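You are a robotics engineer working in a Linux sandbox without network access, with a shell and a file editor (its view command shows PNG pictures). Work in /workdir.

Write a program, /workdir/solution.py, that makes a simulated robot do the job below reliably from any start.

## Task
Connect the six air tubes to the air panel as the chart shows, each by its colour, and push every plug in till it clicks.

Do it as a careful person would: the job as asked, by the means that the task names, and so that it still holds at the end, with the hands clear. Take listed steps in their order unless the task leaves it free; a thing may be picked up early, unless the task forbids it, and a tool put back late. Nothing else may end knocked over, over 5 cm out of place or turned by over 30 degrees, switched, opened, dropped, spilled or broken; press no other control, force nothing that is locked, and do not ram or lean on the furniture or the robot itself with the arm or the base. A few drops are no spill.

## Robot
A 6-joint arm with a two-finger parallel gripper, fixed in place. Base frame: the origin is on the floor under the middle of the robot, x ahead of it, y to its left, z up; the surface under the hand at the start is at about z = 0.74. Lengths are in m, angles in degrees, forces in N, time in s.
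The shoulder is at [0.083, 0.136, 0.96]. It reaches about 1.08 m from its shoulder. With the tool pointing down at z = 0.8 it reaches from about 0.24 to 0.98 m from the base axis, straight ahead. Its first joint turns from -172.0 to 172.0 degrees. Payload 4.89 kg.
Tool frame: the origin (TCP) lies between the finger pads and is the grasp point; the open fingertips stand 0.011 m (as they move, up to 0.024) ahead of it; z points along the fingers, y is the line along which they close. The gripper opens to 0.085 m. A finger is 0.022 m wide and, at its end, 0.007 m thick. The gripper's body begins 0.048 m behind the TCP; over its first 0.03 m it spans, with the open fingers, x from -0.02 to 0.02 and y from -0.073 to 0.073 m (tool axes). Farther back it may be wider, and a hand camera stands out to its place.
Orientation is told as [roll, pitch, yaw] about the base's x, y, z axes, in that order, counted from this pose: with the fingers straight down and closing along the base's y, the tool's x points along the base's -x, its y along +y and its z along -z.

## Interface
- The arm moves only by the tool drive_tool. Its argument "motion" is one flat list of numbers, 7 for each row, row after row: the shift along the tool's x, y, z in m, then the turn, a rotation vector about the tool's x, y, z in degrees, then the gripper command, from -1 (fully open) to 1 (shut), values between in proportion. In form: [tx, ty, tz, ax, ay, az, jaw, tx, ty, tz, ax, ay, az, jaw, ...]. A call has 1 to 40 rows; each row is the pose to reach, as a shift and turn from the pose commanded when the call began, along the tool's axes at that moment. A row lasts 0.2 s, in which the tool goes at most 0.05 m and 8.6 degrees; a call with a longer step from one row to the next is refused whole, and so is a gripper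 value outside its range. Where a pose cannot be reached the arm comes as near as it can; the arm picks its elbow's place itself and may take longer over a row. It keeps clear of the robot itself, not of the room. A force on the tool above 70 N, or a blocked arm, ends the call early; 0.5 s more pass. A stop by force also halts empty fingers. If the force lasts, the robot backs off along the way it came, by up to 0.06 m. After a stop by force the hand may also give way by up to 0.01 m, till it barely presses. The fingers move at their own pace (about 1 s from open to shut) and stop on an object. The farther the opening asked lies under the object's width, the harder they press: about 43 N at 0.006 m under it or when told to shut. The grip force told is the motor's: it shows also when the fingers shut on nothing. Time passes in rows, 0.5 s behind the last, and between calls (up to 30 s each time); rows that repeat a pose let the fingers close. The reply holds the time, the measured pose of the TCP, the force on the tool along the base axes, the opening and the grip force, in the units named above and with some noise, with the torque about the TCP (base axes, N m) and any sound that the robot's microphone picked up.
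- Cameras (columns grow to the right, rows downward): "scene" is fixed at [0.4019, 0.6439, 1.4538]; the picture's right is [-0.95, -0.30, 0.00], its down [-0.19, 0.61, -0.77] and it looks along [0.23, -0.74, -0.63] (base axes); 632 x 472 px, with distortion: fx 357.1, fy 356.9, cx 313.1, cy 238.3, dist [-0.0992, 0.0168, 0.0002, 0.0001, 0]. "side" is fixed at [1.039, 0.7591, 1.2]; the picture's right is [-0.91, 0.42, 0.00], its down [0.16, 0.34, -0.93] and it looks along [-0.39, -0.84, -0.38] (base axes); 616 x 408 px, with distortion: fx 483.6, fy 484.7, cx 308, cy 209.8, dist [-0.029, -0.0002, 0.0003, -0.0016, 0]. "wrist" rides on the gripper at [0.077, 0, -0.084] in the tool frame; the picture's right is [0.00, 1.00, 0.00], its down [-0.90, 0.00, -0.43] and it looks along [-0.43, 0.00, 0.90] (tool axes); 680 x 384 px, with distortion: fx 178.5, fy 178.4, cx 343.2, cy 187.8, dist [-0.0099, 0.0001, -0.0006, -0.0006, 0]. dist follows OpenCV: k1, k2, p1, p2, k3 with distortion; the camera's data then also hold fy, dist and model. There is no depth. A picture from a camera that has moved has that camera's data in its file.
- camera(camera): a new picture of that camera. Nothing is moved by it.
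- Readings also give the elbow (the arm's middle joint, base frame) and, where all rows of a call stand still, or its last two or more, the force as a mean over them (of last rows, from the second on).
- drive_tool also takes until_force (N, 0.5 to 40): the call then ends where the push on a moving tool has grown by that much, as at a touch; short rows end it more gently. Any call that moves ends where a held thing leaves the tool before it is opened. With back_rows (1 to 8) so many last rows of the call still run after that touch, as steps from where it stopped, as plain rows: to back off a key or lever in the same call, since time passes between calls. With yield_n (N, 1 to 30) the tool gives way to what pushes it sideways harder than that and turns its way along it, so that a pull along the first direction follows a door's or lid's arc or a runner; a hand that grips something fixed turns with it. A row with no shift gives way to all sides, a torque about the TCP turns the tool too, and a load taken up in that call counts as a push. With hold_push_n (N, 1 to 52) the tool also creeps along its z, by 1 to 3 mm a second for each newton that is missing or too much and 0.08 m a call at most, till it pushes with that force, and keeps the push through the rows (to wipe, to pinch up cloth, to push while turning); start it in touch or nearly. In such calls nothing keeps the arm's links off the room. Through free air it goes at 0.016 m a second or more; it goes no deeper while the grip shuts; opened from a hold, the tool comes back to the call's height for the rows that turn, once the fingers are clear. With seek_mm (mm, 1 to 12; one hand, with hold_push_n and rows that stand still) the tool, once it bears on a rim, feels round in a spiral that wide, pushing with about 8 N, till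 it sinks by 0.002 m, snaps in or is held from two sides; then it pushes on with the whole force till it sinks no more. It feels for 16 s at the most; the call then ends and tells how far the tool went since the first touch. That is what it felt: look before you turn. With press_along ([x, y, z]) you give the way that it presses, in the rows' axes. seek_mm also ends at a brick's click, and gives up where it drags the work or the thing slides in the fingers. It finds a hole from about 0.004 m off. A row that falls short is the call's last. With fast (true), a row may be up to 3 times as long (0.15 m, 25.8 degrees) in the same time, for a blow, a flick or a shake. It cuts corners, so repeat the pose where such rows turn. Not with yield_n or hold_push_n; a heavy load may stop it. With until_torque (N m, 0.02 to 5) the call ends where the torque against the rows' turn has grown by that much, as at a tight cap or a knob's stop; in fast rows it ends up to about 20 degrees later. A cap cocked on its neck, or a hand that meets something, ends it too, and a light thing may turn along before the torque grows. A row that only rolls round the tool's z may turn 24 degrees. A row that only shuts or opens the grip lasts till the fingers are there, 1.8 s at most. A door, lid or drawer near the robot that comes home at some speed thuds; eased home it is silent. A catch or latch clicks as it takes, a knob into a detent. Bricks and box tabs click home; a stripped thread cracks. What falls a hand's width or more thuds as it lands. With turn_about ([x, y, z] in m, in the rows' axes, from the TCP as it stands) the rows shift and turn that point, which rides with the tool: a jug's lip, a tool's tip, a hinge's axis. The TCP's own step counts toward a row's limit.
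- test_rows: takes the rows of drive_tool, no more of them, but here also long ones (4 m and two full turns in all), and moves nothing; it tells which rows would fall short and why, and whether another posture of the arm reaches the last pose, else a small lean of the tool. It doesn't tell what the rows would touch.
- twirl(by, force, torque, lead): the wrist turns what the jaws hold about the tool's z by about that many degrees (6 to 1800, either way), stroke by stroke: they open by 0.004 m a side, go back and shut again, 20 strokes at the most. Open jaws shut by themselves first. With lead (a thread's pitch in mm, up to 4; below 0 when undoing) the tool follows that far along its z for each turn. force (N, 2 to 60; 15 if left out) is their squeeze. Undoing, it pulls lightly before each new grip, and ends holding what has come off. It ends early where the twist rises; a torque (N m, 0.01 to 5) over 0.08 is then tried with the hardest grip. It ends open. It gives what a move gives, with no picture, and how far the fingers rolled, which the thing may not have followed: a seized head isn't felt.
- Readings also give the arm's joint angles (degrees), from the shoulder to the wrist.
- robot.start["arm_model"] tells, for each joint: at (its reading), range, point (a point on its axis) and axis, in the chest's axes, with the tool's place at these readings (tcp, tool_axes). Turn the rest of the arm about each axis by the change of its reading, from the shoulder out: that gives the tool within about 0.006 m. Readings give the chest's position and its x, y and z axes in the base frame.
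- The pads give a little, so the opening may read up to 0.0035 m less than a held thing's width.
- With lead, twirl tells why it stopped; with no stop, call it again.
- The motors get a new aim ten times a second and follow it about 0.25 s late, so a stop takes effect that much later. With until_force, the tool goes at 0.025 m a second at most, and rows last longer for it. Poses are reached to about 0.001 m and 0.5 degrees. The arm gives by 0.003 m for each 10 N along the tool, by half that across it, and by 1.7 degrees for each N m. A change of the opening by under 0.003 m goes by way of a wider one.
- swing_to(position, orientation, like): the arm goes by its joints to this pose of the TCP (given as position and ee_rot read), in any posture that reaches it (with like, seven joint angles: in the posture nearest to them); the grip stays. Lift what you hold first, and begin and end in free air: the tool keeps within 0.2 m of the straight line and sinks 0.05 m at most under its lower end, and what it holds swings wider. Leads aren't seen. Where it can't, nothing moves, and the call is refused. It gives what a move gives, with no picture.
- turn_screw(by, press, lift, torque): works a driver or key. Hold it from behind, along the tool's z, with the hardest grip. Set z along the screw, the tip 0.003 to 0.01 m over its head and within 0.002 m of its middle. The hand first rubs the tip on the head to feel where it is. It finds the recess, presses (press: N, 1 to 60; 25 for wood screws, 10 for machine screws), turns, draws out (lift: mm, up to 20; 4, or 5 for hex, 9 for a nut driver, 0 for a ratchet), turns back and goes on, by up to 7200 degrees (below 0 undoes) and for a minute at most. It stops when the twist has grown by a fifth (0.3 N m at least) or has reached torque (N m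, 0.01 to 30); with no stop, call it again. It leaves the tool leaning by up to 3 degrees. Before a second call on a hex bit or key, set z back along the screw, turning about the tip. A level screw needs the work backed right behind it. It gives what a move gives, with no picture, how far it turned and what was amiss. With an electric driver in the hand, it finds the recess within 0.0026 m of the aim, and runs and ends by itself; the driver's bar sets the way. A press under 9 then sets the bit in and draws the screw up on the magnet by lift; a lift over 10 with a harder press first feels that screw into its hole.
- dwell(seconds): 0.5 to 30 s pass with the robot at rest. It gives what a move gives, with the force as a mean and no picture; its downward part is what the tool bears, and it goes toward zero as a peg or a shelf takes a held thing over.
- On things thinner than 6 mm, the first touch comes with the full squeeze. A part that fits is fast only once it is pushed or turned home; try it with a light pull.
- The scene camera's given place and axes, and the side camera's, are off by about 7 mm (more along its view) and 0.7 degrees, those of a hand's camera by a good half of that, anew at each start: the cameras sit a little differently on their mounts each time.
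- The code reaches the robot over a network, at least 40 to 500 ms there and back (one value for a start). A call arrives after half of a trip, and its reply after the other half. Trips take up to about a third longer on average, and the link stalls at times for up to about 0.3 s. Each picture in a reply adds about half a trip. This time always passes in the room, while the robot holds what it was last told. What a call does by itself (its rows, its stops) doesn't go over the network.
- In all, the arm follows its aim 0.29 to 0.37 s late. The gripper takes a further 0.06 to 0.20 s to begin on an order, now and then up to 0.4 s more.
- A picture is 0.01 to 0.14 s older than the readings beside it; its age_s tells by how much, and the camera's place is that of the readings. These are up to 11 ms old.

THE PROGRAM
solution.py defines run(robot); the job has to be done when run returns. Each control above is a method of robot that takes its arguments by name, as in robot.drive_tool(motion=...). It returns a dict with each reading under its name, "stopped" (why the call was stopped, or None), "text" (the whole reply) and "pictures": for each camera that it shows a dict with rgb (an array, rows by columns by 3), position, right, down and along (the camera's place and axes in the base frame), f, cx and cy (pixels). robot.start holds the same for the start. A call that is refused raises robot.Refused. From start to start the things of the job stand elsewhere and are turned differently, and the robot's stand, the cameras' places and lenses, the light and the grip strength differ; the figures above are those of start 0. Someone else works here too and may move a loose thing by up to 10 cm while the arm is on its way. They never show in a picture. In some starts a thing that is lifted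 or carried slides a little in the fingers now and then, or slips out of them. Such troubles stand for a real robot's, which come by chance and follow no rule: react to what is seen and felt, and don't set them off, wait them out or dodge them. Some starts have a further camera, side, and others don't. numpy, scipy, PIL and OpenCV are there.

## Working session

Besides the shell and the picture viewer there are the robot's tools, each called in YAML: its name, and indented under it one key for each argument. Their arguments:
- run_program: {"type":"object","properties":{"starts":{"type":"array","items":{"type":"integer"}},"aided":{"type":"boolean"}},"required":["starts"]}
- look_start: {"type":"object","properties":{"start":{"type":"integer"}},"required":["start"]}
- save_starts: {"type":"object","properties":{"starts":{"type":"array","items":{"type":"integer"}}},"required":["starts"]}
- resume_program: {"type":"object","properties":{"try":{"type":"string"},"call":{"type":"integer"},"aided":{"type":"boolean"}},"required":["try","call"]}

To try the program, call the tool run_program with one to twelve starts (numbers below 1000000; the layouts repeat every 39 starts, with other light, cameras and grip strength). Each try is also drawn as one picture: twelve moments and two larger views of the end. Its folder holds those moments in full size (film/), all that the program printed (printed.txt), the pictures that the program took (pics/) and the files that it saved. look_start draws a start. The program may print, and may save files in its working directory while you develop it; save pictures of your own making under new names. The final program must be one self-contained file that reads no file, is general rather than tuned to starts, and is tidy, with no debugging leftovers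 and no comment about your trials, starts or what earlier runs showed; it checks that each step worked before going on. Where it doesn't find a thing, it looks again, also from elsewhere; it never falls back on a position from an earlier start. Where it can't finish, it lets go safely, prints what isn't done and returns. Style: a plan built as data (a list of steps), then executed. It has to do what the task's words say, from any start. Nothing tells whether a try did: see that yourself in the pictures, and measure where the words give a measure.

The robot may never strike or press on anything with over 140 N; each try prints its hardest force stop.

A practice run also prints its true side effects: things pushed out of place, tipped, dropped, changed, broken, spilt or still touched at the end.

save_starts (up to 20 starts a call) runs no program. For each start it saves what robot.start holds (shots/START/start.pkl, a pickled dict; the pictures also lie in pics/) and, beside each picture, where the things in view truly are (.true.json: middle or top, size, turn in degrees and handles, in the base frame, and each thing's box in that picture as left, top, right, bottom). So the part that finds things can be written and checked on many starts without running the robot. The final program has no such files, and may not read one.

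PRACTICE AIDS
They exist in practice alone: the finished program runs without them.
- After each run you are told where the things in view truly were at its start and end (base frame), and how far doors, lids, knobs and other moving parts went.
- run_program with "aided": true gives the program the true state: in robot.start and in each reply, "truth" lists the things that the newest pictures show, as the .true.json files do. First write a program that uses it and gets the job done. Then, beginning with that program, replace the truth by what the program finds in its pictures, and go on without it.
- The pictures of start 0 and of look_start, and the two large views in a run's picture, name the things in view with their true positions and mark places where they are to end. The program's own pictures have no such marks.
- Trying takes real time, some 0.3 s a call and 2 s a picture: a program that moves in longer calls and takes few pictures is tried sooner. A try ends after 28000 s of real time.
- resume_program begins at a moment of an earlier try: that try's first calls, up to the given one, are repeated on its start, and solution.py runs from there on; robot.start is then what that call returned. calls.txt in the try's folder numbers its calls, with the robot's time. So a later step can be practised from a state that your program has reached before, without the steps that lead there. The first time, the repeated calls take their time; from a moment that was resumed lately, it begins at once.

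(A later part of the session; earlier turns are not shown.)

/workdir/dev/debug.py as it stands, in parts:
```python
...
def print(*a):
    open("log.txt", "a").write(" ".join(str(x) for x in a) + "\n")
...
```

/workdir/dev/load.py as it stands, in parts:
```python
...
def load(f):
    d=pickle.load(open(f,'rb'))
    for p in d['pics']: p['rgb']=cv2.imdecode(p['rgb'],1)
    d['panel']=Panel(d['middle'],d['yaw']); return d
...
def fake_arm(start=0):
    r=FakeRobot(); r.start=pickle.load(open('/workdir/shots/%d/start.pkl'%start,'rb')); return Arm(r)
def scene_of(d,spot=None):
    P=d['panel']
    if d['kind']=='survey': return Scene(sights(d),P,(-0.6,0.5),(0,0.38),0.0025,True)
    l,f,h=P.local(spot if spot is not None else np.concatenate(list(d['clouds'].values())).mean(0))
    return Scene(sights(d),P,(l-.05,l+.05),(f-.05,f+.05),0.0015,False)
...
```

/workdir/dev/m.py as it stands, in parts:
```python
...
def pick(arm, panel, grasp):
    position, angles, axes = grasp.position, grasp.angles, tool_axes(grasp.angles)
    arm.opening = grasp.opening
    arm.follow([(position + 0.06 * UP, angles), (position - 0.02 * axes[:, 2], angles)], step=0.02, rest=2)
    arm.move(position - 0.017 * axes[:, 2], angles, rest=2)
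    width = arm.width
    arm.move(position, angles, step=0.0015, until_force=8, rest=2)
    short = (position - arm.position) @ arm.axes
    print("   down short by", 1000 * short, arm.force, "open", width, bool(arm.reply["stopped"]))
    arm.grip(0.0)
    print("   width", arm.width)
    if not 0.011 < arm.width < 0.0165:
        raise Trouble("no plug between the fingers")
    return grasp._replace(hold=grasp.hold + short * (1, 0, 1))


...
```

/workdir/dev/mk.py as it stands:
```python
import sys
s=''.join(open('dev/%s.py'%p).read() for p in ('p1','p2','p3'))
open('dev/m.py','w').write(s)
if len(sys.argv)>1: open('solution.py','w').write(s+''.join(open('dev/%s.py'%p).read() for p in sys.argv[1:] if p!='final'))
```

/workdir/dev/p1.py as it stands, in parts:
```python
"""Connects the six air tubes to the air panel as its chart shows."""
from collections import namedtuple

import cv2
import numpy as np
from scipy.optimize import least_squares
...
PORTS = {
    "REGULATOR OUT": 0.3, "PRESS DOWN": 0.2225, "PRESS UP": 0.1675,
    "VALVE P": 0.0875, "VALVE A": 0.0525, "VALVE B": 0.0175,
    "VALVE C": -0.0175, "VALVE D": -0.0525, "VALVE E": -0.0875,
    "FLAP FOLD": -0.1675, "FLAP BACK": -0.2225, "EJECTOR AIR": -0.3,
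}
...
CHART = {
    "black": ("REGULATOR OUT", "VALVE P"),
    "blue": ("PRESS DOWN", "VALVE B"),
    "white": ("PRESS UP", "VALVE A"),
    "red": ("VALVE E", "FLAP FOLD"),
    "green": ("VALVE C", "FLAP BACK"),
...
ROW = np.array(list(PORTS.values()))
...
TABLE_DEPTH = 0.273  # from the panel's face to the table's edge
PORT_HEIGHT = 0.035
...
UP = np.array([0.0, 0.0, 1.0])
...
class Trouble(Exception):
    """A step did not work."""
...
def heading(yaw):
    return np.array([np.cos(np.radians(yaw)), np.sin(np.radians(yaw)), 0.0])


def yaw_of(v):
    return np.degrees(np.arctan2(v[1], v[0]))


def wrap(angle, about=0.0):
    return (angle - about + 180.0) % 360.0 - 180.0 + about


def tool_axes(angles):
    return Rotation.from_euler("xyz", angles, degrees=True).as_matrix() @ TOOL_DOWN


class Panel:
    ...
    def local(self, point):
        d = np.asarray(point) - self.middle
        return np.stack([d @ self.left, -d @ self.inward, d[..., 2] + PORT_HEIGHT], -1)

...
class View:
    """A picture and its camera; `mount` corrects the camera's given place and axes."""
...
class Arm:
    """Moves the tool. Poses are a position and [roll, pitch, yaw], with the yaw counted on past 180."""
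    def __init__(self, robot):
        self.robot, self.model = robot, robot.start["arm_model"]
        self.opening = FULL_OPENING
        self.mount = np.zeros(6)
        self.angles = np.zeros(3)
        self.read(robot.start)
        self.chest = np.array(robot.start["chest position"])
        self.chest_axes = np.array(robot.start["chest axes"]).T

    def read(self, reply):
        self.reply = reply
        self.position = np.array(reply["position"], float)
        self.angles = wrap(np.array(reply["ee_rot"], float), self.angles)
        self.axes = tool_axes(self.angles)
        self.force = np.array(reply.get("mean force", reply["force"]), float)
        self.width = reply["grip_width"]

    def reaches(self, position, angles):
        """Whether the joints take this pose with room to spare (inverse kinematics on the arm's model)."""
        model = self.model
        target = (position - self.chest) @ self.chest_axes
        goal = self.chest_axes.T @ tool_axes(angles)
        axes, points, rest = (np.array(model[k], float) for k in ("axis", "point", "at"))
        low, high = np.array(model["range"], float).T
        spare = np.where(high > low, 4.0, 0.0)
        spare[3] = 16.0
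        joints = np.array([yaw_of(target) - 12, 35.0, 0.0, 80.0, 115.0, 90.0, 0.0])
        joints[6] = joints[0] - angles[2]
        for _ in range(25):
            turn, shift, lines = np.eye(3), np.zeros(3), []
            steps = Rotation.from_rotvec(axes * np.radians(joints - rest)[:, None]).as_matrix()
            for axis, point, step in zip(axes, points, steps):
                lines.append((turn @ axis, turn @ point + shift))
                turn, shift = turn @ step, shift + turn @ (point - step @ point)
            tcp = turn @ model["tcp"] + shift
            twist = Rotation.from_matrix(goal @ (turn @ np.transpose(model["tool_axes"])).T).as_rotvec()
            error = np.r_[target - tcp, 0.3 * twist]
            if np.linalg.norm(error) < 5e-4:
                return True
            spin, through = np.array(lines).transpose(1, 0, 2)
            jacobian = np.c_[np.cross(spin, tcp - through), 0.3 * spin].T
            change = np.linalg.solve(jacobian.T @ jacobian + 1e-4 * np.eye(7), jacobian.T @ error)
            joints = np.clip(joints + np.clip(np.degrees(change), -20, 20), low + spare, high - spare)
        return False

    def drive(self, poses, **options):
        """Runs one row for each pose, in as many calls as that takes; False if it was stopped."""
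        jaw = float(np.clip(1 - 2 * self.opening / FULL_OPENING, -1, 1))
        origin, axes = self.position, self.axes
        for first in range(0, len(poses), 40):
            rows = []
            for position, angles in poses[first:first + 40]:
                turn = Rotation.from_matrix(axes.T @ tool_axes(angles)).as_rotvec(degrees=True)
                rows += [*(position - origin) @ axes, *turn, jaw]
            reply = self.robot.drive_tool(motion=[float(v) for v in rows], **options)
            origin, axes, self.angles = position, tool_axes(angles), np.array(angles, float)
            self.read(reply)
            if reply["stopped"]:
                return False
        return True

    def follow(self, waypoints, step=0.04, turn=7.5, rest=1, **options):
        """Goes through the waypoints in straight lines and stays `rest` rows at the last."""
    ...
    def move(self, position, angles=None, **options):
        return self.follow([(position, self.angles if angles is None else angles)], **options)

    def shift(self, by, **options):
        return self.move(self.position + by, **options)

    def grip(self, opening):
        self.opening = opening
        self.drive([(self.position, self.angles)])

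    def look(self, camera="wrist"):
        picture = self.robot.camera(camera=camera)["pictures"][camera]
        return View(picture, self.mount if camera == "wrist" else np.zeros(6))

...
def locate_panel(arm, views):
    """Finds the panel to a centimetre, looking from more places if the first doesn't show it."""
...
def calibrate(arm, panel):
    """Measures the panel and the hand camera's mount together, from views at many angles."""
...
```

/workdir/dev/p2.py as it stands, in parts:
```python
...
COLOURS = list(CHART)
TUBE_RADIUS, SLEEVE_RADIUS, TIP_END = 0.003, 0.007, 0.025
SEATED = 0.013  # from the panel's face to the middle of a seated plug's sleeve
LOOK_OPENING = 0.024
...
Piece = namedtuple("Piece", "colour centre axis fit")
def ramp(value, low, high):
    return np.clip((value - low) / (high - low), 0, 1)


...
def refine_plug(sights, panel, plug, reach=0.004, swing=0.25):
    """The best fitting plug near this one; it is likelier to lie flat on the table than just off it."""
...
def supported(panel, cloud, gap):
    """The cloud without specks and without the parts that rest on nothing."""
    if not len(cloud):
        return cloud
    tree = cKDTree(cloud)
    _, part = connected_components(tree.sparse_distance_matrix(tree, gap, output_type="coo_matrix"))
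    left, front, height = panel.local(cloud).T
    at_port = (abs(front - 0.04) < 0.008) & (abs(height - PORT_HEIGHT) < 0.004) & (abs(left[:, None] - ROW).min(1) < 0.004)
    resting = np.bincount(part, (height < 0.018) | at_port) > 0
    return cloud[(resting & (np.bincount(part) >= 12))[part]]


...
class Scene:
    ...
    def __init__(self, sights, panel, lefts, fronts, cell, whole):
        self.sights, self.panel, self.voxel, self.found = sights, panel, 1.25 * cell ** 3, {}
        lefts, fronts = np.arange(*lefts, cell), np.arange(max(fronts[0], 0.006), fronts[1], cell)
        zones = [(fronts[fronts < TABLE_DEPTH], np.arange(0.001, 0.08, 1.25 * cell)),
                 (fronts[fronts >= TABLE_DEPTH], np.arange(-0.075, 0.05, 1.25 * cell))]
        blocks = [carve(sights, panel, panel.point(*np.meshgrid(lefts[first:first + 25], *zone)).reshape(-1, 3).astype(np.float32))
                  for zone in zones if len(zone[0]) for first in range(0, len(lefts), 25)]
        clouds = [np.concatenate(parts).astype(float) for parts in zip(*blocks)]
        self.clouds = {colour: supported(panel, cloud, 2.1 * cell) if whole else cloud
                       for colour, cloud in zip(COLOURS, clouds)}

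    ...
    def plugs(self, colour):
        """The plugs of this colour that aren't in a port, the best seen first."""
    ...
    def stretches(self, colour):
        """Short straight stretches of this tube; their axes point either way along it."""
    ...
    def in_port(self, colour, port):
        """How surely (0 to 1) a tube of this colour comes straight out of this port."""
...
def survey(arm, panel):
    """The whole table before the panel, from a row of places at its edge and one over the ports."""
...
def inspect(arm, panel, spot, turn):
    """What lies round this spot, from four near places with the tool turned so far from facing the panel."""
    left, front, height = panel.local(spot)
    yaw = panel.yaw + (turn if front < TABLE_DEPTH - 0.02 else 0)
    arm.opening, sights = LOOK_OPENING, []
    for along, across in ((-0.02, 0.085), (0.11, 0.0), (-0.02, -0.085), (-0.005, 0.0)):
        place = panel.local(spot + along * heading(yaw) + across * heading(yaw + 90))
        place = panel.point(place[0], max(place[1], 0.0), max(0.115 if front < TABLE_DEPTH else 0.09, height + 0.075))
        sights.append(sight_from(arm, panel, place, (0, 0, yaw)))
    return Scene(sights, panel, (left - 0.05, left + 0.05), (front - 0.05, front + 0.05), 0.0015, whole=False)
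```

```bash
cd /workdir; python3 - <<'E'
s=open('dev/p1.py').read()
s=s.replace('''        self.angles = np.zeros(3)
        self.read(robot.start)''','''        self.angles = np.zeros(3)
        self.sounds = []
        self.read(robot.start)''')
s=s.replace('''        self.reply = reply
''','''        self.stopped = reply.get("stopped") or ""
        self.sounds.append(str(reply.get("heard") or ""))
''')
s=s.replace('''    def reaches(self''','''    def heard(self, sound, since=0):
        """How many calls since that mark (a length of `sounds`) brought this sound."""
        return sum(sound in text for text in self.sounds[since:])

    def reaches(self''')
s=s.replace('''            reply = self.robot.drive_tool(motion=[float(v) for v in rows], **options)
''','''            try:
                reply = self.robot.drive_tool(motion=[float(v) for v in rows], **options)
            except self.robot.Refused as refusal:
                raise Trouble(f"a move was refused: {refusal}") from refusal
''').replace('''            if reply["stopped"]:
                return False''','''            if self.stopped:
                return False''')
s=s.replace('''        picture = self.robot.camera(camera=camera)["pictures"][camera]
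        return View(picture, self.mount if camera == "wrist" else np.zeros(6))''','''        reply = self.robot.camera(camera="wrist")
        self.sounds.append(str(reply.get("heard") or ""))
        return View(reply["pictures"]["wrist"], self.mount)''').replace('def look(self, camera="wrist"):','def look(self):')
open('dev/p1.py','w').write(s)
s=open('dev/p2.py').read()
s=s.replace('''    at_port = (abs(front - 0.04) < 0.008) & (abs(height - PORT_HEIGHT) < 0.004) & (abs(left[:, None] - ROW).min(1) < 0.004)
    resting = np.bincount(part, (height < 0.018) | at_port) > 0
''','''    in_line = (abs(height - PORT_HEIGHT) < 0.004) & (abs(left[:, None] - ROW).min(1) < 0.004)
    on_table = (height < 0.018) & (front < TABLE_DEPTH - 0.008)
    resting = np.bincount(part, on_table | (in_line & (abs(front - 0.04) < 0.008))) > 0
''').replace("supported(panel, cloud, 2.1 * cell)","supported(panel, cloud, 0.009)").replace("max(place[1], 0.0)","max(place[1], 0.025)")
open('dev/p2.py','w').write(s)
E
cat > dev/p3.py <<'E'


# ---------------------------------------------------------------- taking hold

FINGER_END = 0.0236  # from the TCP to the tips of nearly shut fingers
CARRY_HEIGHT = 0.075
SNAG_FORCE = 6.0  # well under the pull that takes a plug out of its port

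# A way to take a piece: its radius, the (opening, slide along it) to choose from,
# where it then lies in tool axes, and the widths that the shut fingers may read.
Grip = namedtuple("Grip", "radius choices hold widths")
SLEEVE_GRIP = Grip(SLEEVE_RADIUS, ((0.022, 0), (0.0185, 0), (0.0185, 0.004), (0.0185, -0.004)),
                   (-0.005, 0.0, 0.0175), (0.011, 0.0165))
TUBE_GRIP = Grip(TUBE_RADIUS, ((0.02, 0), (0.014, 0)), (0.0, 0.0, 0.014), (0.003, 0.0165))
# Roll about the piece, lean along it and twist against it (degrees), from the best to the worst.
TILTS = [(0, 0, 0), (10, 0, 0), (-10, 0, 0), (0, -12, 0), (0, 0, 10), (0, 0, -10), (10, -12, 0), (-10, -12, 0),
         (18, 0, 0), (-18, 0, 0), (0, -22, 0), (28, 0, 0), (-28, 0, 0), (12, -22, 0), (-12, -22, 0)]

Grasp = namedtuple("Grasp", "cost piece grip position angles opening hold lean turn")


def hand_angles(yaw, pitch=0.0, roll=0.0, lean=0.0, outer=Rotation.identity()):
    """The tool's angles round a piece of that yaw and pitch; `outer` turns both once more."""
    turn = outer * Rotation.from_euler("xyz", (roll, pitch, yaw), degrees=True)
    angles = (turn * Rotation.from_euler("y", lean, degrees=True)).as_euler("xyz", degrees=True)
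    return wrap(angles, np.array([0.0, 0.0, yaw]))


def hand_points(opening):
    """Points on the outside of the gripper and its camera, in tool axes; the first nine are at the tips."""
    half = opening / 2
    sections = [(FINGER_END, 0.011, half + 0.007), (-0.012, 0.012, half + 0.018), (-0.03, 0.018, half + 0.036),
                (-0.05, 0.02, 0.065), (-0.08, 0.04, 0.068), (-0.14, 0.05, 0.05), (-0.2, 0.06, 0.06)]
    points = [(i * x, j * y, z) for z, x, y in sections for i in (-1, 0, 1) for j in (-1, 0, 1)]
    points += [(x, y, z) for x in (0.05, 0.105) for y in (-0.045, 0.045) for z in (-0.06, -0.11)]
    return np.array(points + [(-0.085, y, z) for y in (-0.03, 0.03) for z in (-0.07, -0.13)])


def clear_of_panel(panel, position, angles, opening):
    left, front, height = panel.local(position + hand_points(opening) @ tool_axes(angles).T).T
    base = (abs(left) < 0.365) & (front < 0.006) & (height < 0.012)
    blocks = (abs(left) < 0.345) & (front < 0.004) & (height < 0.062)
    knobs = (abs(abs(left) - 0.3) < 0.035) & (front < -0.015) & (height < 0.088)
    chart = (abs(left) < 0.33) & (front < -0.09) & (height < 0.3)
    return not (base | blocks | knobs | chart).any()


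def settled(panel, piece, radius):
    """The piece's middle and pitch, mended by what the table allows."""
    pitch, (left, front, height) = -np.degrees(np.arcsin(piece.axis[2])), panel.local(piece.centre)
    if front < TABLE_DEPTH - 0.005:
        if height < radius + 0.0015 and abs(pitch) < 3.5:
            return panel.point(left, front, radius), 0.0
        height = max(height, radius + 0.012 * abs(piece.axis[2]) - 0.0005)
    return panel.point(left, front, height), pitch


def plan_grasp(arm, scene, piece, grip, turns):
    """The best way to take this piece at one of these turns from facing the panel, or None."""
    panel, grasps = scene.panel, []
    centre, pitch = settled(panel, piece, grip.radius)
    others = scene.others(piece.colour)
    others = others[np.linalg.norm(others - centre, axis=1) < 0.08]
    for turn, (roll, lean, twist) in product(turns, TILTS):
        forward = np.sign(heading(panel.yaw + turn) @ piece.axis)
        angles = hand_angles(panel.yaw + turn + twist, forward * pitch, roll, lean)
        axes = tool_axes(angles)
        for opening, slide in grip.choices:
            opening += 0.0004 * abs(twist)
            hold = np.add(grip.hold, (slide, 0, 0))
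            _, front, height = panel.local(centre + (hand_points(opening)[:9] - hold) @ axes.T).T
            hold[2] += max(0, (0.0003 - height[front < TABLE_DEPTH + 0.002].min(initial=1)) / -axes[2, 2])
            position = centre - axes @ hold
            x, y, z = ((others - position) @ axes).T
            hit = (abs(x) < 0.012) & (abs(y) < opening / 2 + 0.007 + 0.4 * np.maximum(-z, 0)) & (z < FINGER_END - 0.002)
            cost = np.sum(np.minimum(FINGER_END - z[hit], 0.012)) * scene.voxel * 2e9
            cost += 0.06 * (abs(roll) + abs(lean)) + 0.15 * abs(twist) + 0.15 * (opening < 0.019) + 60 * abs(slide)
            cost += 400 * max(0, hold[2] - 0.0175)
            if hold[2] < FINGER_END - 0.0018:
                grasps.append(Grasp(cost, piece, grip, position, angles, opening, hold, lean, turn + twist))
    for grasp in sorted(grasps, key=lambda grasp: grasp.cost):
        pose = grasp.position, grasp.angles
        if clear_of_panel(panel, *pose, grasp.opening) and arm.reaches(*pose):
            return grasp
    return None


def check_held(arm, grasp):
    if not grasp.grip.widths[0] < arm.width < grasp.grip.widths[1]:
        raise Trouble(f"the fingers, {1000 * arm.width:.0f} mm apart, don't hold the {grasp.piece.colour} tube as meant")


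def pick(arm, panel, grasp):
    """Takes the piece; the grasp that is returned tells where it lies in the fingers."""
    position, angles, down = grasp.position, grasp.angles, tool_axes(grasp.angles)[:, 2]
    arm.opening = grasp.opening
    over = position - 0.02 * down + 0.04 * UP
    arm.follow([(np.r_[over[:2], max(over[2], panel.table_z + 0.115)], angles), (over, angles)], step=0.03, rest=2)
    arm.move(position - 0.02 * down, angles, step=0.005, until_force=SNAG_FORCE, rest=2)
    if np.linalg.norm(position - 0.02 * down - arm.position) > 0.006:
        raise Trouble(f"the way down to the {grasp.piece.colour} tube is barred")
    arm.move(position, angles, step=0.002, until_force=8, rest=2)
    short = (position - arm.position) @ arm.axes
    arm.grip(0.0)
    check_held(arm, grasp)
    return grasp._replace(hold=grasp.hold + short * (1, 0, 1) + (0, 0, 0.001))


# ---------------------------------------------------------------- carrying

def tube_length(colour):
    left, right = CHART[colour]
    return PORTS[left] - PORTS[right] + 0.24


def held_place(arm, panel, grasp):
    return panel.local(arm.position + arm.axes @ grasp.hold)


def air_pose(arm, panel, grasp, place, turn):
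    """The tool's pose with the held piece at this place; far out the fingers point outward, or it stays nearer."""
    point = panel.point(*place)
    for _ in range(20):
        for tilt in range(0, 31 if place[2] < 0.15 else 51, 10):
            outer = Rotation.from_rotvec(-tilt * heading(yaw_of(point) + 90), degrees=True)
            angles = hand_angles(panel.yaw + turn, lean=grasp.lean, outer=outer)
            position = point - tool_axes(angles) @ grasp.hold
            if arm.reaches(position, angles):
                return position, angles
        point -= 0.02 * heading(yaw_of(point))
    raise Trouble(f"the {grasp.piece.colour} tube can't be carried that way")


def level_angles(arm, panel, grasp, place, turn):
    """The tool's angles with the held piece level at this place, rolled as far as the arm needs."""
    for roll in (0, 8, -8, 16, -16, 24, -24, 30):
        angles = hand_angles(panel.yaw + turn, roll=roll, lean=grasp.lean)
        if arm.reaches(panel.point(*place) - tool_axes(angles) @ grasp.hold, angles):
            return angles
    return None


def carry(arm, panel, grasp, path, gently=False, rest=1):
    """Takes the held piece through a list of (place, turn); `gently` ends it where the tube is caught."""
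    options = {"until_force": SNAG_FORCE} if gently else {}
    poses = [air_pose(arm, panel, grasp, *point) for point in path]
    while not arm.follow(poses, step=0.015, turn=6, rest=rest, **options):
        check_held(arm, grasp)
        if "force" in arm.stopped:
            raise Trouble(f"the {grasp.piece.colour} tube is caught")
        gaps = [np.linalg.norm(position - arm.position) for position, _ in poses]
        if len(poses) == 1:
            break
        poses = poses[min(int(np.argmin(gaps)) + 1, len(poses) - 1):]
    check_held(arm, grasp)


def lift_out(arm, panel, grasp, length):
    """Raises the held end till this length of tube behind it is out from among the others."""
    left, front, height = held_place(arm, panel, grasp)
    behind = left - 0.1 * heading(grasp.turn)[1]
    path = [((left, max(front, 0.05), height + 0.08), grasp.turn), ((behind, 0.5 * front + 0.06, length + 0.03), grasp.turn)]
    carry(arm, panel, grasp, path, gently=True)


def lay_out(arm, panel, grasp, length, head, turn):
    """Lays the hanging tube down in a straight line, on top of the others, till the held end is over `head`."""
    ahead, along = heading(turn)[:2]
    way = np.array([along, -ahead])
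    carry(arm, panel, grasp, [((*(head - (length - 0.03) * way), length + 0.03), turn)], rest=5)
    carry(arm, panel, grasp, [((*(head - share * way), 0.09 + share), turn) for share in (0.5 * length, 0.02)]
          + [((*head, CARRY_HEIGHT), turn)])


def clearest(scene, colour, places):
    """Of these places (left, front), the one with least of other tubes round it; early ones are preferred."""
    others = scene.panel.local(scene.others(colour))[:, :2]
    crowd = [ramp(np.linalg.norm(others - place, axis=1), 0.04, 0.015).sum() for place in places]
    return np.array(places[int(np.argmin(np.add(crowd, 2 * np.arange(len(places)))))])


def set_down(arm, panel, grasp):
    """Lowers the held piece till it rests on something."""
    height = held_place(arm, panel, grasp)[2]
    tips = (arm.position + hand_points(LOOK_OPENING)[:9] @ arm.axes.T)[:, 2].min() - panel.table_z
    arm.shift(-min(height - grasp.grip.radius, tips - 0.002) * UP, step=0.005, until_force=3)


def let_go(arm, panel):
    """Opens the fingers and takes them up, clear of the tubes."""
    arm.grip(max(0.02, arm.opening))
    arm.move(arm.position - 0.03 * arm.axes[:, 2], step=0.01, rest=0)
    left, front, height = panel.local(arm.position)
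    above = panel.point(left, max(front, 0.04), max(height, 0.15))
    arm.move(above - 0.03 * heading(yaw_of(above)) * (not arm.reaches(above, arm.angles)), rest=0)


# ---------------------------------------------------------------- plugging in

def push(arm, panel):
    """Feels for the hole and pushes; True if the plug clicks."""
    mark = len(arm.sounds)
    arm.drive([(arm.position, arm.angles)] * 3, hold_push_n=18, seek_mm=6,
              press_along=[float(v) for v in panel.inward @ arm.axes])
    arm.shift(0.00015 * arm.force, rest=2)
    return arm.heard("snap", mark) > 0


def take_at_port(arm, panel, grasp, port, front):
    """Grips the plug that stands in this port squarely by its sleeve."""
    grasp = grasp._replace(grip=SLEEVE_GRIP, hold=np.array(SLEEVE_GRIP.hold), lean=0)
    angles = level_angles(arm, panel, grasp, (PORTS[port], SEATED - 0.004, PORT_HEIGHT), 0)
    if angles is None:
        raise Trouble(f"{port} is out of reach")
    position = panel.point(PORTS[port], front, PORT_HEIGHT) - tool_axes(angles) @ grasp.hold
    arm.grip(0.019)
    arm.move(position, angles, step=0.003, until_force=SNAG_FORCE, rest=2)
    arm.grip(0.0)
    check_held(arm, grasp)
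    return grasp


def insert(arm, panel, grasp, port):
    """Pushes the held plug into the port; one that sticks half way is gripped anew, in line with the bore."""
    left = PORTS[port]
    for off in (0.0, 0.004, -0.004):
        angles = level_angles(arm, panel, grasp, (left, SEATED - 0.004, PORT_HEIGHT), 0)
        if angles is None:
            raise Trouble(f"{port} is out of reach")
        position = panel.point(left, TIP_END + 0.009, PORT_HEIGHT + off) - tool_axes(angles) @ grasp.hold
        arm.move(position, angles, step=0.005, until_force=SNAG_FORCE, rest=2)
        if np.linalg.norm(arm.position - position) > 0.005:
            raise Trouble(f"the way to {port} is barred")
        arm.move(position, angles, rest=2)
        check_held(arm, grasp)
        if push(arm, panel):
            return
        check_held(arm, grasp)
        front = held_place(arm, panel, grasp)[1]
        if SEATED - 0.006 < front < TIP_END - 0.004:
            grasp = take_at_port(arm, panel, grasp, port, max(front, SEATED))
            if push(arm, panel):
                return
        arm.shift(-0.02 * panel.inward, step=0.005)
    raise Trouble(f"the plug doesn't click into {port}")


def holds_fast(arm, panel):
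    """Whether the held plug stays in its port under a light pull."""
    start = arm.position
    arm.shift(-0.005 * panel.inward, step=0.0005, until_force=5)
    fast = "force" in arm.stopped
    arm.move(start, step=0.002, until_force=SNAG_FORCE)
    return fast


# ---------------------------------------------------------------- the job

# One plug to put in. `side` is 1 for the left port of its tube and -1 for the right one.
Step = namedtuple("Step", "colour port side")
# The short tubes spring straight, and the wrist can only bend them to the left from there.
# The long ones start at the left, so that their tails lie where the table is widest.
FIRST_SIDE = {"black": 1, "blue": 1, "green": 1, "yellow": 1, "red": -1, "white": -1}
STEPS = {colour: [Step(colour, ports[side < 0], side) for side in (FIRST_SIDE[colour], -FIRST_SIDE[colour])]
         for colour, ports in CHART.items()}
MOST_TRIES, MOST_TRIES_PER_TUBE = 45, 12
RELAY_COST, FAILURE_COST = 12.0, 7.0


class Job:
    """What is done so far, and the ways to do the next step."""

    def __init__(self, arm, panel):
        self.arm, self.panel = arm, panel
        self.done, self.doubted, self.failures = set(), set(), []
        self.tries = dict.fromkeys(COLOURS, 0)
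        self.checked = len(arm.sounds)

    def open_steps(self, colour):
        return [step for step in STEPS[colour] if step not in self.done]

    def review(self, scene):
        """Takes back the steps whose plug has left its port, and doubts all if one was heard to but none is seen."""
        gone = {step for step in self.done | self.doubted if scene.in_port(step.colour, step.port) < 0.6
                and inspect(self.arm, self.panel, self.panel.point(PORTS[step.port], 0.03, PORT_HEIGHT), 0)
                .in_port(step.colour, step.port) < 0.6}
        if self.arm.heard("pop", self.checked) and not gone:
            self.doubted |= self.done
        self.checked = len(self.arm.sounds)
        self.doubted -= gone
        self.done -= gone | self.doubted
        for steps in STEPS.values():
            self.doubted |= {step for step in steps if step not in self.done
                             and scene.in_port(step.colour, step.port) > 0.8}

    def ways(self, scene, step):
        """Grasps that bring this step on, the best first: by a plug, or by the tube to lay it anew."""
        loose = len(self.open_steps(step.colour)) == 2
        found = []
        for plug in scene.plugs(step.colour)[:3]:
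            grasp = plan_grasp(self.arm, scene, plug, SLEEVE_GRIP, self.turns(plug, step))
            if grasp:
                found.append(self.rated(grasp, min(grasp.cost, 14) + 30 * max(0, 0.85 - plug.fit)))
        if min([grasp.cost for grasp in found], default=np.inf) > RELAY_COST:
            found += self.tube_ways(scene, step, loose)
        return sorted(found, key=lambda grasp: grasp.cost)

    def turns(self, plug, step):
        """The wrist's turns to take this plug at; a tube that is in at one end has to bend the right way."""
        turn = yaw_of(plug.axis) - self.panel.yaw
        if len(self.open_steps(step.colour)) == 2:
            return sorted({wrap(turn, 30), wrap(turn, -30)})
        return [wrap(turn, 100 * step.side)]

    def tube_ways(self, scene, step, loose):
        cloud, rated = scene.clouds[step.colour], []
        if not len(cloud):
            return []
        other = CHART[step.colour][step.side > 0]
        root = np.median(cloud, axis=0) if loose else self.panel.port(other)
        for piece in scene.stretches(step.colour):
            away = np.linalg.norm(piece.centre - root)
            if self.panel.local(piece.centre)[1] < TABLE_DEPTH - 0.012 and (loose or away > 0.1):
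                rated.append((away, piece._replace(axis=piece.axis * np.sign(piece.axis @ (piece.centre - root)))))
        farthest, found = max([away for away, _ in rated], default=0), []
        for away, piece in sorted(rated, key=lambda pair: -pair[0])[:20]:
            turn = yaw_of(piece.axis) - self.panel.yaw
            turn = wrap(turn) if loose else wrap(turn, 100 * step.side)
            turns = [turn if abs(turn) < 120 else turn - np.sign(turn) * 180]
            grasp = plan_grasp(self.arm, scene, piece, TUBE_GRIP, turns)
            if grasp:
                found.append(self.rated(grasp, RELAY_COST + grasp.cost - 1 + 30 * (farthest - away)))
        return found

    def rated(self, grasp, cost):
        repeats = sum(np.linalg.norm(grasp.piece.centre - spot) < 0.015 for spot in self.failures)
        return grasp._replace(cost=cost + FAILURE_COST * repeats)

    def barred(self, scene, step):
        """Whether another tube lies where the plug has to go."""
        left, front, height = self.panel.local(scene.others(step.colour)).T
        return np.sum((abs(left - PORTS[step.port]) < 0.014) & (front < 0.045) & (abs(height - 0.045) < 0.02)) > 8

    def rank(self, scene, colour):
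        """The lower, the sooner: a begun tube, then those that may fall off the table or be walled in."""
        steps = self.open_steps(colour)
        if len(steps) == 1 or self.doubted & set(steps):
            return -100 + 20 * self.barred(scene, steps[0]) + 15 * self.tries[colour]
        ways = self.ways(scene, steps[0])
        if not ways:
            return 100
        near, far = np.percentile(self.panel.local(scene.clouds[colour])[:, 1], (4, 96))
        urgency = 10 * far + 8 * ramp(far, 0.2, 0.26) + 6 * ramp(near, 0.05, 0.02)
        return 0.6 * ways[0].cost - urgency + 20 * any(self.barred(scene, step) for step in steps) + self.tries[colour]

    def plan(self, scene):
        """The steps that are still to do, in the order that suits this scene."""
        colours = [c for c in COLOURS if self.open_steps(c) and self.tries[c] < MOST_TRIES_PER_TUBE]
        begun = [c for c in colours if len(self.open_steps(c)) == 1 and self.tries[c] < 6
                 and not self.barred(scene, self.open_steps(c)[0])]
        order = begun + sorted(set(colours) - set(begun), key=COLOURS.index if begun else lambda c: self.rank(scene, c))
        return [step for colour in order for step in sorted(self.open_steps(colour), key=lambda s: s not in self.doubted)]

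    def attempt(self, scene, step):
        """One try at a step; whatever comes of it, the hand ends empty and clear."""
        self.tries[step.colour] += 1
        grasp = None
        try:
            if step in self.doubted:
                self.press_home(step)
                return
            grasp = next(iter(self.ways(scene, step)), None)
            if grasp is None:
                raise Trouble(f"no way is seen to take the {step.colour} tube")
            if grasp.grip is SLEEVE_GRIP:
                self.connect(scene, step, grasp)
            else:
                self.lay_anew(scene, step, grasp)
        except Trouble as trouble:
            print(f"{step.port}: {trouble}")
            if grasp:
                self.failures.append(grasp.piece.centre)
        let_go(self.arm, self.panel)

    def connect(self, scene, step, grasp):
        arm, panel, port, side = self.arm, self.panel, PORTS[step.port], step.side
        near = inspect(arm, panel, grasp.piece.centre, grasp.turn)
        plug = refine_plug(near.sights, panel, grasp.piece, 0.003, 0.15)
        grasp = plan_grasp(arm, near, plug, SLEEVE_GRIP, self.turns(plug, step))
        if plug.fit < 0.65 or grasp is None:
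            raise Trouble(f"the {step.colour} plug isn't there to be taken")
        grasp = pick(arm, panel, grasp)
        back, turn = held_place(arm, panel, grasp)[:2], grasp.turn
        try:
            if len(self.open_steps(step.colour)) == 2:
                lift_out(arm, panel, grasp, tube_length(step.colour))
                back, turn = np.array([port + 0.05 * side, 0.14]), 97 * side
                lay_out(arm, panel, grasp, tube_length(step.colour), back, turn)
                path = [((port + 0.04 * side, 0.085, CARRY_HEIGHT), 45 * side)]
            else:
                bow = 0.08 * side * ramp(abs(turn), 90, 180)
                path = [((*back, CARRY_HEIGHT), turn),
                        ((0.5 * (back[0] + port) + bow, 0.5 * back[1] + 0.04, CARRY_HEIGHT), 0.5 * turn)]
            carry(arm, panel, grasp, path + [((port, 0.045, CARRY_HEIGHT), 0)], gently=True)
            insert(arm, panel, grasp, step.port)
        except Trouble:
            self.put_back(scene, grasp, back, turn)
            raise
        self.done.add(step)
        self.tries[step.colour] = 0

    def put_back(self, scene, grasp, place, turn):
        """Sets a plug that can't go in down near this place, where it is easy to take again."""
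        if self.arm.width < grasp.grip.widths[0]:
            return
        shifts = [(0, 0), (0.03, 0), (-0.03, 0), (0, 0.03), (0, -0.03), (0.06, 0), (-0.06, 0)]
        place = clearest(scene, grasp.piece.colour, [np.clip(place + s, (-0.55, 0.07), (0.41, 0.24)) for s in shifts])
        left, front, height = held_place(self.arm, self.panel, grasp)
        path = [((left, max(front, 0.06), max(height, CARRY_HEIGHT)), self.arm.angles[2] - self.panel.yaw),
                ((*place, CARRY_HEIGHT), turn)]
        with suppress(Trouble):
            carry(self.arm, self.panel, grasp, path, gently=True)
        set_down(self.arm, self.panel, grasp)

    def lay_anew(self, scene, step, grasp):
        """Takes the tube where it can be taken and lays it so that a plug lies free on the table."""
        arm, panel, length = self.arm, self.panel, tube_length(step.colour)
        flip = np.round(wrap(yaw_of(grasp.piece.axis) - panel.yaw - grasp.turn, 90) / 180)
        grasp = pick(arm, panel, grasp)
        place = held_place(arm, panel, grasp)
        try:
            if len(self.open_steps(step.colour)) == 2:
                behind = min(length, 0.5 * length + np.linalg.norm(grasp.piece.centre - np.median(scene.clouds[step.colour], axis=0)))
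                ahead = length - behind
                plug = clearest(scene, step.colour, [(left, front) for left in (-0.34, -0.39, -0.27) for front in (0.13, 0.1, 0.16, 0.19)])
                lift_out(arm, panel, grasp, behind)
                lay_out(arm, panel, grasp, behind, plug + (ahead, 0), -90) if not flip else None
            else:
                root = PORTS[CHART[step.colour][step.side > 0]]
                reach = np.hypot(place[0] - root, place[1])
                swing = 90 * step.side - 180 * step.side * flip
                path = [((*place[:2], 0.05), grasp.turn),
                        ((root + 0.65 * (place[0] - root), 0.65 * place[1], 0.035 + 0.65 * reach), grasp.turn),
                        ((root + 0.5 * step.side * reach, 0.45 * reach, 0.035 + 0.55 * reach), swing),
                        ((root + 0.6 * step.side * reach, 0.55 * reach, CARRY_HEIGHT), swing)]
                carry(arm, panel, grasp, path, gently=True)
        finally:
            if arm.width > grasp.grip.widths[0]:
                set_down(arm, panel, grasp)

    def press_home(self, step):
        """Pushes a plug that stands in its port without a click to vouch for it, and tries it with a pull."""
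        arm, panel = self.arm, self.panel
        self.doubted.remove(step)
        grasp = Grasp(0, Piece(step.colour, None, None, 1), SLEEVE_GRIP, None, None, 0.019, None, 0, 0)
        arm.opening = 0.019
        arm.follow([(panel.point(PORTS[step.port], front, 0.115), (0, 0, panel.yaw)) for front in (0.06, 0.025)])
        take_at_port(arm, panel, grasp, step.port, SEATED + 0.002)
        if push(arm, panel) or holds_fast(arm, panel):
            self.done.add(step)
        let_go(arm, panel)


def run(robot):
    arm = Arm(robot)
    try:
        panel = locate_panel(arm, [View(picture) for picture in robot.start["pictures"].values()])
        panel = calibrate(arm, panel)
    except Trouble as trouble:
        print(f"No tube is connected: {trouble}.")
        return
    job = Job(arm, panel)
    for _ in range(MOST_TRIES):
        scene = survey(arm, panel)
        job.review(scene)
        plan = job.plan(scene)
        if not plan:
            break
        job.attempt(scene, plan[0])
    arm.move(panel.point(0, 0.2, 0.25), (0, 0, panel.yaw))
    missing = [f"{step.colour} to {step.port}" for colour in COLOURS for step in job.open_steps(colour)]
    print("Not done: " + ", ".join(missing) + "." if missing else "All twelve plugs clicked in.")
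E
```

```text
(no output)
```

```bash
cd /workdir; python3 - <<'E'
s=open('dev/p3.py').read()
def rep(a,b,n=1):
    global s
    assert s.count(a)>=1,a
    s=s.replace(a,b)
rep('''Grasp = namedtuple("Grasp", "cost piece grip position angles opening hold lean turn")
''','''# `turn` is the piece's heading from facing the panel; the tool's is `flip` (0 or half a turn) more.
Grasp = namedtuple("Grasp", "cost piece grip position angles opening hold lean turn flip")
''')
rep('''def plan_grasp(arm, scene, piece, grip, turns):
    """The best way to take this piece at one of these turns from facing the panel, or None."""''','''def plan_grasp(arm, scene, piece, grip, turns, flip=0):
    """The best way to take this piece, with its heading counted as one of these turns, or None."""''')
rep('''        forward = np.sign(heading(panel.yaw + turn) @ piece.axis)
        angles = hand_angles(panel.yaw + turn + twist, forward * pitch, roll, lean)
''','''        angles = hand_angles(panel.yaw + turn + twist + flip, -pitch if flip else pitch, roll, lean)
''')
rep("opening, hold, lean, turn + twist))","opening, hold, lean, turn + twist, flip))")
rep("def air_pose(arm, panel, grasp, place, turn):","def air_pose(arm, panel, grasp, place, turn, pitch=0):")
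rep("angles = hand_angles(panel.yaw + turn, lean=grasp.lean, outer=outer)","angles = hand_angles(panel.yaw + turn + grasp.flip, -pitch if grasp.flip else pitch, 0, grasp.lean, outer)")
rep('''through a list of (place, turn); `gently`''','''through a list of (place, turn[, pitch]); `gently`''')
rep("arm.grip(max(0.02, arm.opening))","arm.grip(max(0.02, arm.opening, min(arm.width + 0.004, 0.03)))")
rep('''            turn = wrap(turn) if loose else wrap(turn, 100 * step.side)
            turns = [turn if abs(turn) < 120 else turn - np.sign(turn) * 180]
            grasp = plan_grasp(self.arm, scene, piece, TUBE_GRIP, turns)
''','''            turn = wrap(turn, -60 if loose else 100 * step.side)
            grasp = plan_grasp(self.arm, scene, piece, TUBE_GRIP, [turn], -180 * np.sign(turn) * (abs(turn) > 120))
''')
rep("(front < 0.045) & (abs(height - 0.045) < 0.02)","(abs(front - 0.03) < 0.018) & (abs(height - 0.045) < 0.02)")
rep('''len(self.open_steps(c)) == 1 and self.tries[c] < 6
                 and not self.barred(scene, self.open_steps(c)[0])]''','''len(self.open_steps(c)) == 1
                 and self.tries[c] < (2 if self.barred(scene, self.open_steps(c)[0]) else 6)]''')
i=s.index("    def attempt(self"); j=s.index("def run(robot)")
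s=s[:i]+'''    def attempt(self, scene, step):
        """One try at a step; whatever comes of it, the hand ends empty and clear."""
        self.tries[step.colour] += 1
        self.held = grasp = None
        try:
            if step in self.doubted:
                self.press_home(step)
            else:
                grasp = next(iter(self.ways(scene, step)), None)
                if grasp is None:
                    raise Trouble(f"no way is seen to take the {step.colour} tube")
                (self.connect if grasp.grip is SLEEVE_GRIP else self.lay_anew)(scene, step, grasp)
        except Trouble as trouble:
            print(f"{step.port}: {trouble}")
            if grasp:
                self.failures.append(grasp.piece.centre)
            if self.held and self.arm.width > self.held[0].grip.widths[0]:
                self.put_back(scene, *self.held)
        let_go(self.arm, self.panel)

    def take(self, grasp):
        """Picks the piece up and notes where it can go back to."""
        grasp = pick(self.arm, self.panel, grasp)
        self.held = grasp, held_place(self.arm, self.panel, grasp)[:2], grasp.turn
        return grasp

    def put_back(self, scene, grasp, place, turn):
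        """Sets the held piece down near this place, where it is easy to take again."""
        arm, panel = self.arm, self.panel
        shifts = [(0, 0), (0.03, 0), (-0.03, 0), (0, 0.03), (0, -0.03), (0.06, 0), (-0.06, 0)]
        places = [np.clip(place + shift, (-0.55, 0.07), (0.41, 0.22)) for shift in shifts]
        left, front, height = held_place(arm, panel, grasp)
        path = [((left, max(front, 0.06), max(height, CARRY_HEIGHT)), arm.angles[2] - panel.yaw - grasp.flip),
                ((*places[clearest(scene, grasp.piece.colour, places)], CARRY_HEIGHT), turn)]
        with suppress(Trouble):
            carry(arm, panel, grasp, path, gently=True)
        set_down(arm, panel, grasp)

    def connect(self, scene, step, grasp):
        """Takes a plug and puts it in. A tube's first plug draws it out and lays it on top of the others."""
        arm, panel, port, side = self.arm, self.panel, PORTS[step.port], step.side
        near = inspect(arm, panel, grasp.piece.centre, grasp.turn)
        plug = refine_plug(near.sights, panel, grasp.piece, 0.003, 0.15)
        grasp = plan_grasp(arm, near, plug, SLEEVE_GRIP, self.turns(plug, step))
        if plug.fit < 0.65 or grasp is None:
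            raise Trouble(f"the {step.colour} plug isn't there to be taken")
        grasp = self.take(grasp)
        left, front, _ = held_place(arm, panel, grasp)
        if len(self.open_steps(step.colour)) == 2:
            lift_out(arm, panel, grasp, tube_length(step.colour))
            head = np.array([port + 0.05 * side, 0.14])
            lay_out(arm, panel, grasp, tube_length(step.colour), head, 97 * side)
            self.held = grasp, head, 97 * side
            path = [((port + 0.04 * side, 0.085, CARRY_HEIGHT), 45 * side)]
        else:
            bow = 0.08 * side * ramp(abs(grasp.turn), 90, 180)
            path = [((left, max(front, 0.045), CARRY_HEIGHT), grasp.turn),
                    ((0.5 * (left + port) + bow, 0.5 * front + 0.04, CARRY_HEIGHT), 0.5 * grasp.turn)]
        carry(arm, panel, grasp, path + [((port, 0.045, CARRY_HEIGHT), 0)], gently=True)
        insert(arm, panel, grasp, step.port)
        self.done.add(step)
        self.tries[step.colour] = 0

    def lay_anew(self, scene, step, grasp):
        """Takes the tube where it can be taken and lays it so that a plug lies free on the table."""
        arm, panel, side, length = self.arm, self.panel, step.side, tube_length(step.colour)
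        grasp = self.take(grasp)
        left, front, _ = held_place(arm, panel, grasp)
        if len(self.open_steps(step.colour)) == 2:
            middle = np.median(scene.clouds[step.colour], axis=0)
            behind = min(length, 0.5 * length + np.linalg.norm(grasp.piece.centre - middle))
            ends = np.array(list(product((-0.35, -0.39, -0.27), (0.13, 0.1, 0.16, 0.19))))
            head = ends[clearest(scene, step.colour, ends)] + (length - behind, 0)
            lift_out(arm, panel, grasp, behind)
            lay_out(arm, panel, grasp, behind, head, -90)
        else:
            root = PORTS[CHART[step.colour][side > 0]]
            reach = np.hypot(left - root, front)
            bends = np.radians(np.roll([102, 110, 94, 85], 1 - self.tries[step.colour]))
            arc = (reach - 0.03) / bends
            heads = np.c_[root + side * arc * (1 - np.cos(bends)), 0.03 + arc * np.sin(bends)]
            best = clearest(scene, step.colour, heads + (length - reach) * np.c_[side * np.sin(bends), np.cos(bends)])
            turn, top = side * (180 - np.degrees(bends[best])), PORT_HEIGHT + 0.55 * reach
            path = [((left, 0.95 * front, 0.05), grasp.turn),
                    ((root + 0.68 * (left - root), 0.68 * front, top), grasp.turn, -30),
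                    ((root + 0.8 * (heads[best, 0] - root), 0.8 * heads[best, 1], top), turn, -30),
                    ((*heads[best], CARRY_HEIGHT), turn, -15), ((*heads[best], 0.055), turn)]
            carry(arm, panel, grasp, path, gently=True)
        set_down(arm, panel, grasp)

    def press_home(self, step):
        """Pushes a plug that stands in its port with no click to vouch for it, and tries it with a pull."""
        arm, panel, port = self.arm, self.panel, PORTS[step.port]
        self.doubted.remove(step)
        arm.opening = 0.019
        arm.follow([(panel.point(port, front, 0.115), (0, 0, panel.yaw)) for front in (0.06, 0.025)])
        grasp = take_at_port(arm, panel, step.colour, step.port, SEATED + 0.002)
        if not (push(arm, panel) or holds_fast(arm, panel)):
            self.held = grasp, np.array([port, 0.14]), 90 * step.side
            arm.shift(-0.02 * panel.inward, step=0.005)
            insert(arm, panel, grasp, step.port)
        self.done.add(step)


'''+s[j:]
rep('''    return np.array(places[int(np.argmin(np.add(crowd, 2 * np.arange(len(places)))))])''','''    return int(np.argmin(np.add(crowd, 2 * np.arange(len(places)))))''')
rep('''"""Of these places (left, front), the one with least of other tubes round it; early ones are preferred."""''','''"""Which of these places (left, front) has least of other tubes round it; early ones are preferred."""''')
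rep('''def take_at_port(arm, panel, grasp, port, front):
    """Grips the plug that stands in this port squarely by its sleeve."""
    grasp = grasp._replace(grip=SLEEVE_GRIP, hold=np.array(SLEEVE_GRIP.hold), lean=0)
''','''def take_at_port(arm, panel, colour, port, front):
    """Grips the plug that stands in this port squarely by its sleeve."""
    plug = Piece(colour, panel.point(PORTS[port], front, PORT_HEIGHT), panel.inward, 1.0)
    grasp = Grasp(0.0, plug, SLEEVE_GRIP, None, None, 0.019, np.array(SLEEVE_GRIP.hold), 0, 0, 0)
''')
rep('''    position = panel.point(PORTS[port], front, PORT_HEIGHT) - tool_axes(angles) @ grasp.hold
    arm.grip(0.019)
    arm.move(position, angles, step=0.003''','''    arm.grip(grasp.opening)
    arm.move(plug.centre - tool_axes(angles) @ grasp.hold, angles, step=0.003''')
rep("take_at_port(arm, panel, grasp, port, max(front, SEATED))","take_at_port(arm, panel, grasp.piece.colour, port, max(front, SEATED))")
rep('''        self.checked = len(arm.sounds)

    def open''','''        self.checked, self.held = len(arm.sounds), None

    def open''')
open('dev/p3.py','w').write(s)
s=open('dev/p1.py').read()
s=s.replace("from collections import namedtuple\n","from collections import namedtuple\nfrom contextlib import suppress\nfrom itertools import product\n")
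open('dev/p1.py','w').write(s)
E
cat > dev/debug.py <<'E'


import pickle, time, builtins, traceback
np.set_printoptions(precision=1, suppress=True, linewidth=200)
_count, _rb, _ctx = [0], [None], {}
def print(*a):
    open("log.txt", "a").write(" ".join(str(x) for x in a) + "\n")
def dump(kind, scene, arm, spot=None):
    _count[0] += 1
    pics = [dict(s.view.picture, rgb=cv2.imencode(".png", s.view.rgb)[1]) for s in scene.sights]
    pickle.dump(dict(kind=kind, pics=pics, middle=scene.panel.middle, yaw=scene.panel.yaw, mount=arm.mount, spot=spot),
                open("%02d_%s.pkl" % (_count[0], kind), "wb"))
class _Counted:
    def __init__(self, robot):
        self._robot, self.calls = robot, 0
    def __getattr__(self, name):
        thing = getattr(self._robot, name)
        if name in ("start", "Refused"):
            return thing
        def call(**k):
            self.calls += 1
            r = thing(**k)
            st = r.get("stopped") or ""
            who = [f.name for f in traceback.extract_stack()[-7:-1] if f.name not in ("drive", "follow", "move", "shift", "call", "w")][-2:]
            if (st and "it sank" not in st) or (r.get("heard") and r["heard"] != "snap"):
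                P = _ctx.get("panel")
                print("     ! call", self.calls, who, st[:75], "| heard", r.get("heard"), "F", np.array(r.get("force", [0])), P and "position" in r and P.local(np.array(r["position"])) * 1000)
            return r
        return call
def _wrap(name, after, owner=None):
    space = globals()
    f = getattr(owner, name) if owner else space[name]
    def w(*a, **k):
        r = f(*a, **k)
        after(r, *a, **k)
        return r
    setattr(owner, name, w) if owner else space.__setitem__(name, w)
def _mm(P, p): return P.local(p) * 1000
def _survey(r, arm, panel):
    _ctx["panel"] = panel; dump("survey", r, arm)
_wrap("survey", _survey)
_wrap("inspect", lambda r, arm, panel, spot, turn: dump("near", r, arm, spot))
_wrap("plan", lambda r, job, scene: r and print("%02d" % _count[0], r[0].colour, r[0].port, "call", _rb[0].calls, "next", [s.colour for s in r[1:] if s == STEPS[s.colour][1] and s.colour != r[0].colour], "doubted" * (r[0] in job.doubted)), Job)
_pick = pick
def pick(arm, panel, g):
    print("   pick", "plug" if g.grip is SLEEVE_GRIP else "TUBE", _mm(panel, g.piece.centre), "fit %.2f turn %.0f pitch %.1f cost %.1f" % (g.piece.fit, g.turn, -np.degrees(np.arcsin(g.piece.axis[2])), g.cost), "rp", g.angles[:2], "open %.1f" % (g.opening * 1000), g.hold * 1000)
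    r = _pick(arm, panel, g)
    if np.linalg.norm(r.hold - g.hold) > 0.0025 or not 0.013 < arm.width < 0.0146: print("   hold", r.hold * 1000, "width %.1f" % (arm.width * 1000))
    _ctx["grasp"] = r
    return r
_wrap("take_at_port", lambda r, *a: (_ctx.__setitem__("grasp", r), print("   regrip")))
_wrap("push", lambda r, arm, panel: print("   push", r, (lambda p: (p - (ROW[abs(ROW - p[0]).argmin()], 0, PORT_HEIGHT)) * 1000)(held_place(arm, panel, _ctx["grasp"])), "roll %.0f w %.1f" % (arm.angles[0], arm.width * 1000)))
_wrap("set_down", lambda r, arm, panel, g: print("   set down", held_place(arm, panel, g) * 1000))
_run = run
def run(robot):
    t = time.time()
    _rb[0] = _Counted(robot)
    try:
        _run(_rb[0])
    except Exception:
        print(traceback.format_exc()); raise
    L = open("log.txt").read().splitlines()
    builtins.print(L[-1], "rounds", sum(l[:2].isdigit() for l in L), "%.0f s" % (time.time() - t))
E
python3 dev/mk.py debug; cat > dev/t22.py <<'E'
from load import *
import time
for a in sys.argv[1:]:
    r,k=a.split(':'); f=sorted(glob.glob('runs/%s/*_survey.pkl'%r))[int(k)]
    d=load(f); sc=scene_of(d); P=d['panel']; arm=fake_arm(int(r.split('start')[1])%39); job=Job(arm,P)
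    job.done={s for c in COLOURS for s in STEPS[c] if sc.in_port(c,s.port)>0.7}
    t=time.time(); plan=job.plan(sc); print(a,[s.colour[:2]+':'+s.port.split()[1] for s in plan],'%.1fs'%(time.time()-t))
    for c in COLOURS:
        st=job.open_steps(c)
        if st: print('  ',c,'rank %.1f'%job.rank(sc,c),[('P' if g.grip is SLEEVE_GRIP else 'T','%.1f'%g.cost,str(P.local(g.piece.centre)*1000),round(g.turn),str(g.angles[:2])) for g in job.ways(sc,st[0])[:2]])
E
python3 dev/t22.py 012_start0:0 012_start3:0 012_start3:-1 012_start10:-1 012_start1:-1
```

```text
012_start0:0 ['bl:OUT', 'bl:P', 'wh:A', 'wh:UP', 'bl:DOWN', 'bl:B', 'ye:D', 'ye:AIR', 'gr:C', 'gr:BACK', 're:FOLD', 're:E'] 1.8s
   black rank -7.9 [('P', '0.0', '[-109.4  238.2    6.3]', -92, '[0. 0.]'), ('P', '0.1', '[327.  227.6   5.6]', 89, '[ 0.  -3.9]')]
   blue rank -5.1 [('P', '0.1', '[-197.9  137.2    7. ]', -111, '[0. 0.]'), ('P', '1.6', '[216.9  32.3   6.2]', 82, '[-10.   0.]')]
   white rank -7.0 [('P', '0.0', '[-288.    95.8    9. ]', -115, '[0.  4.7]')]
   red rank 13.1 [('P', '0.0', '[201.2  91.    6.5]', 100, '[0. 0.]')]
   green rank -1.2 [('P', '0.0', '[367.  116.1   5.9]', 90, '[0. 0.]'), ('P', '10.4', '[-62.4 111.3   6.5]', -90, '[10.  0.]')]
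   yellow rank -1.8 [('P', '0.0', '[212.9 174.7   6. ]', 93, '[0. 0.]'), ('P', '0.0', '[-259.1  155.2    6.5]', -87, '[0. 0.]')]
012_start3:0 ['bl:OUT', 'bl:P', 'bl:DOWN', 'bl:B', 'ye:D', 'ye:AIR', 'gr:C', 'gr:BACK', 're:FOLD', 're:E', 'wh:A', 'wh:UP'] 1.9s
   black rank -6.4 [('P', '0.0', '[327.2  80.3   5.1]', 66, '[0. 0.]'), ('P', '0.0', '[-82.7 229.7   5.5]', -107, '[0. 0.]')]
   blue rank -5.3 [('P', '1.6', '[244.4  36.9   6. ]', 92, '[-10.   0.]')]
   white rank -0.8 [('P', '0.0', '[-292.1   77.6    7.8]', -97, '[ 0.  -3.9]'), ('P', '14.0', '[47.4 54.8  8.3]', 92, '[ 0.  -6.5]')]
   red rank -1.1 [('P', '0.0', '[191.2 101.1   5.4]', 90, '[0. 0.]'), ('P', '0.0', '[-112.8   97.8    6.1]', -89, '[0. 0.]')]
   green rank -1.5 [('P', '0.0', '[302.2 146.7   5.8]', 92, '[0. 0.]'), ('P', '0.0', '[-127.2  142.4    6. ]', -88, '[0. 0.]')]
   yellow rank -2.9 [('P', '0.0', '[-224.9  178.8    5.7]', -93, '[0. 0.]'), ('P', '0.3', '[245.7 205.2   5.5]', 100, '[0. 0.]')]
012_start3:-1 ['wh:UP', 'ye:D', 'bl:DOWN', 'bl:B'] 0.0s
   blue rank -5.4 [('P', '1.6', '[221.5  31.4   5.9]', 97, '[-10.   0.]')]
   white rank -100.0 [('T', '11.0', '[ 29.5 250.6  11.3]', 180, '[  0.  -13.4]'), ('T', '11.4', '[ 29.8 237.3  14.4]', 184, '[  0.  -11.4]')]
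   yellow rank -100.0 [('T', '12.3', '[-137.   196.8   12.5]', 78, '[0.  6.5]'), ('T', '12.3', '[-120.1  191.3   11.5]', 65, '[ 0.  -0.5]')]
012_start10:-1 ['re:FOLD', 'gr:C'] 0.0s
   red rank -100.0 [('T', '11.5', '[-121.2  256.4    9. ]', -165, '[  0.  -20.1]'), ('T', '12.9', '[-106.1  194.3   25.5]', -179, '[ 0. -8.]')]
   green rank -100.0 [('T', '11.2', '[-98.8 250.9  11. ]', 152, '[ 0.  -8.5]'), ('T', '12.8', '[-129.3  202.9   16.2]', 135, '[ 0.  -6.3]')]
012_start1:-1 ['bl:DOWN', 're:FOLD'] 0.0s
   blue rank -100.0 [('T', '11.0', '[ 52.4 253.6  12.6]', 173, '[  0.  -20.8]'), ('T', '11.4', '[ 50.6 241.7  16.8]', 172, '[  0.  -15.3]')]
   red rank -100.0 [('T', '12.4', '[-12.5 256.1   3.8]', -206, '[0. 0.]'), ('T', '12.4', '[-24.9 229.    7. ]', -204, '[ 0.  -9.9]')]
```

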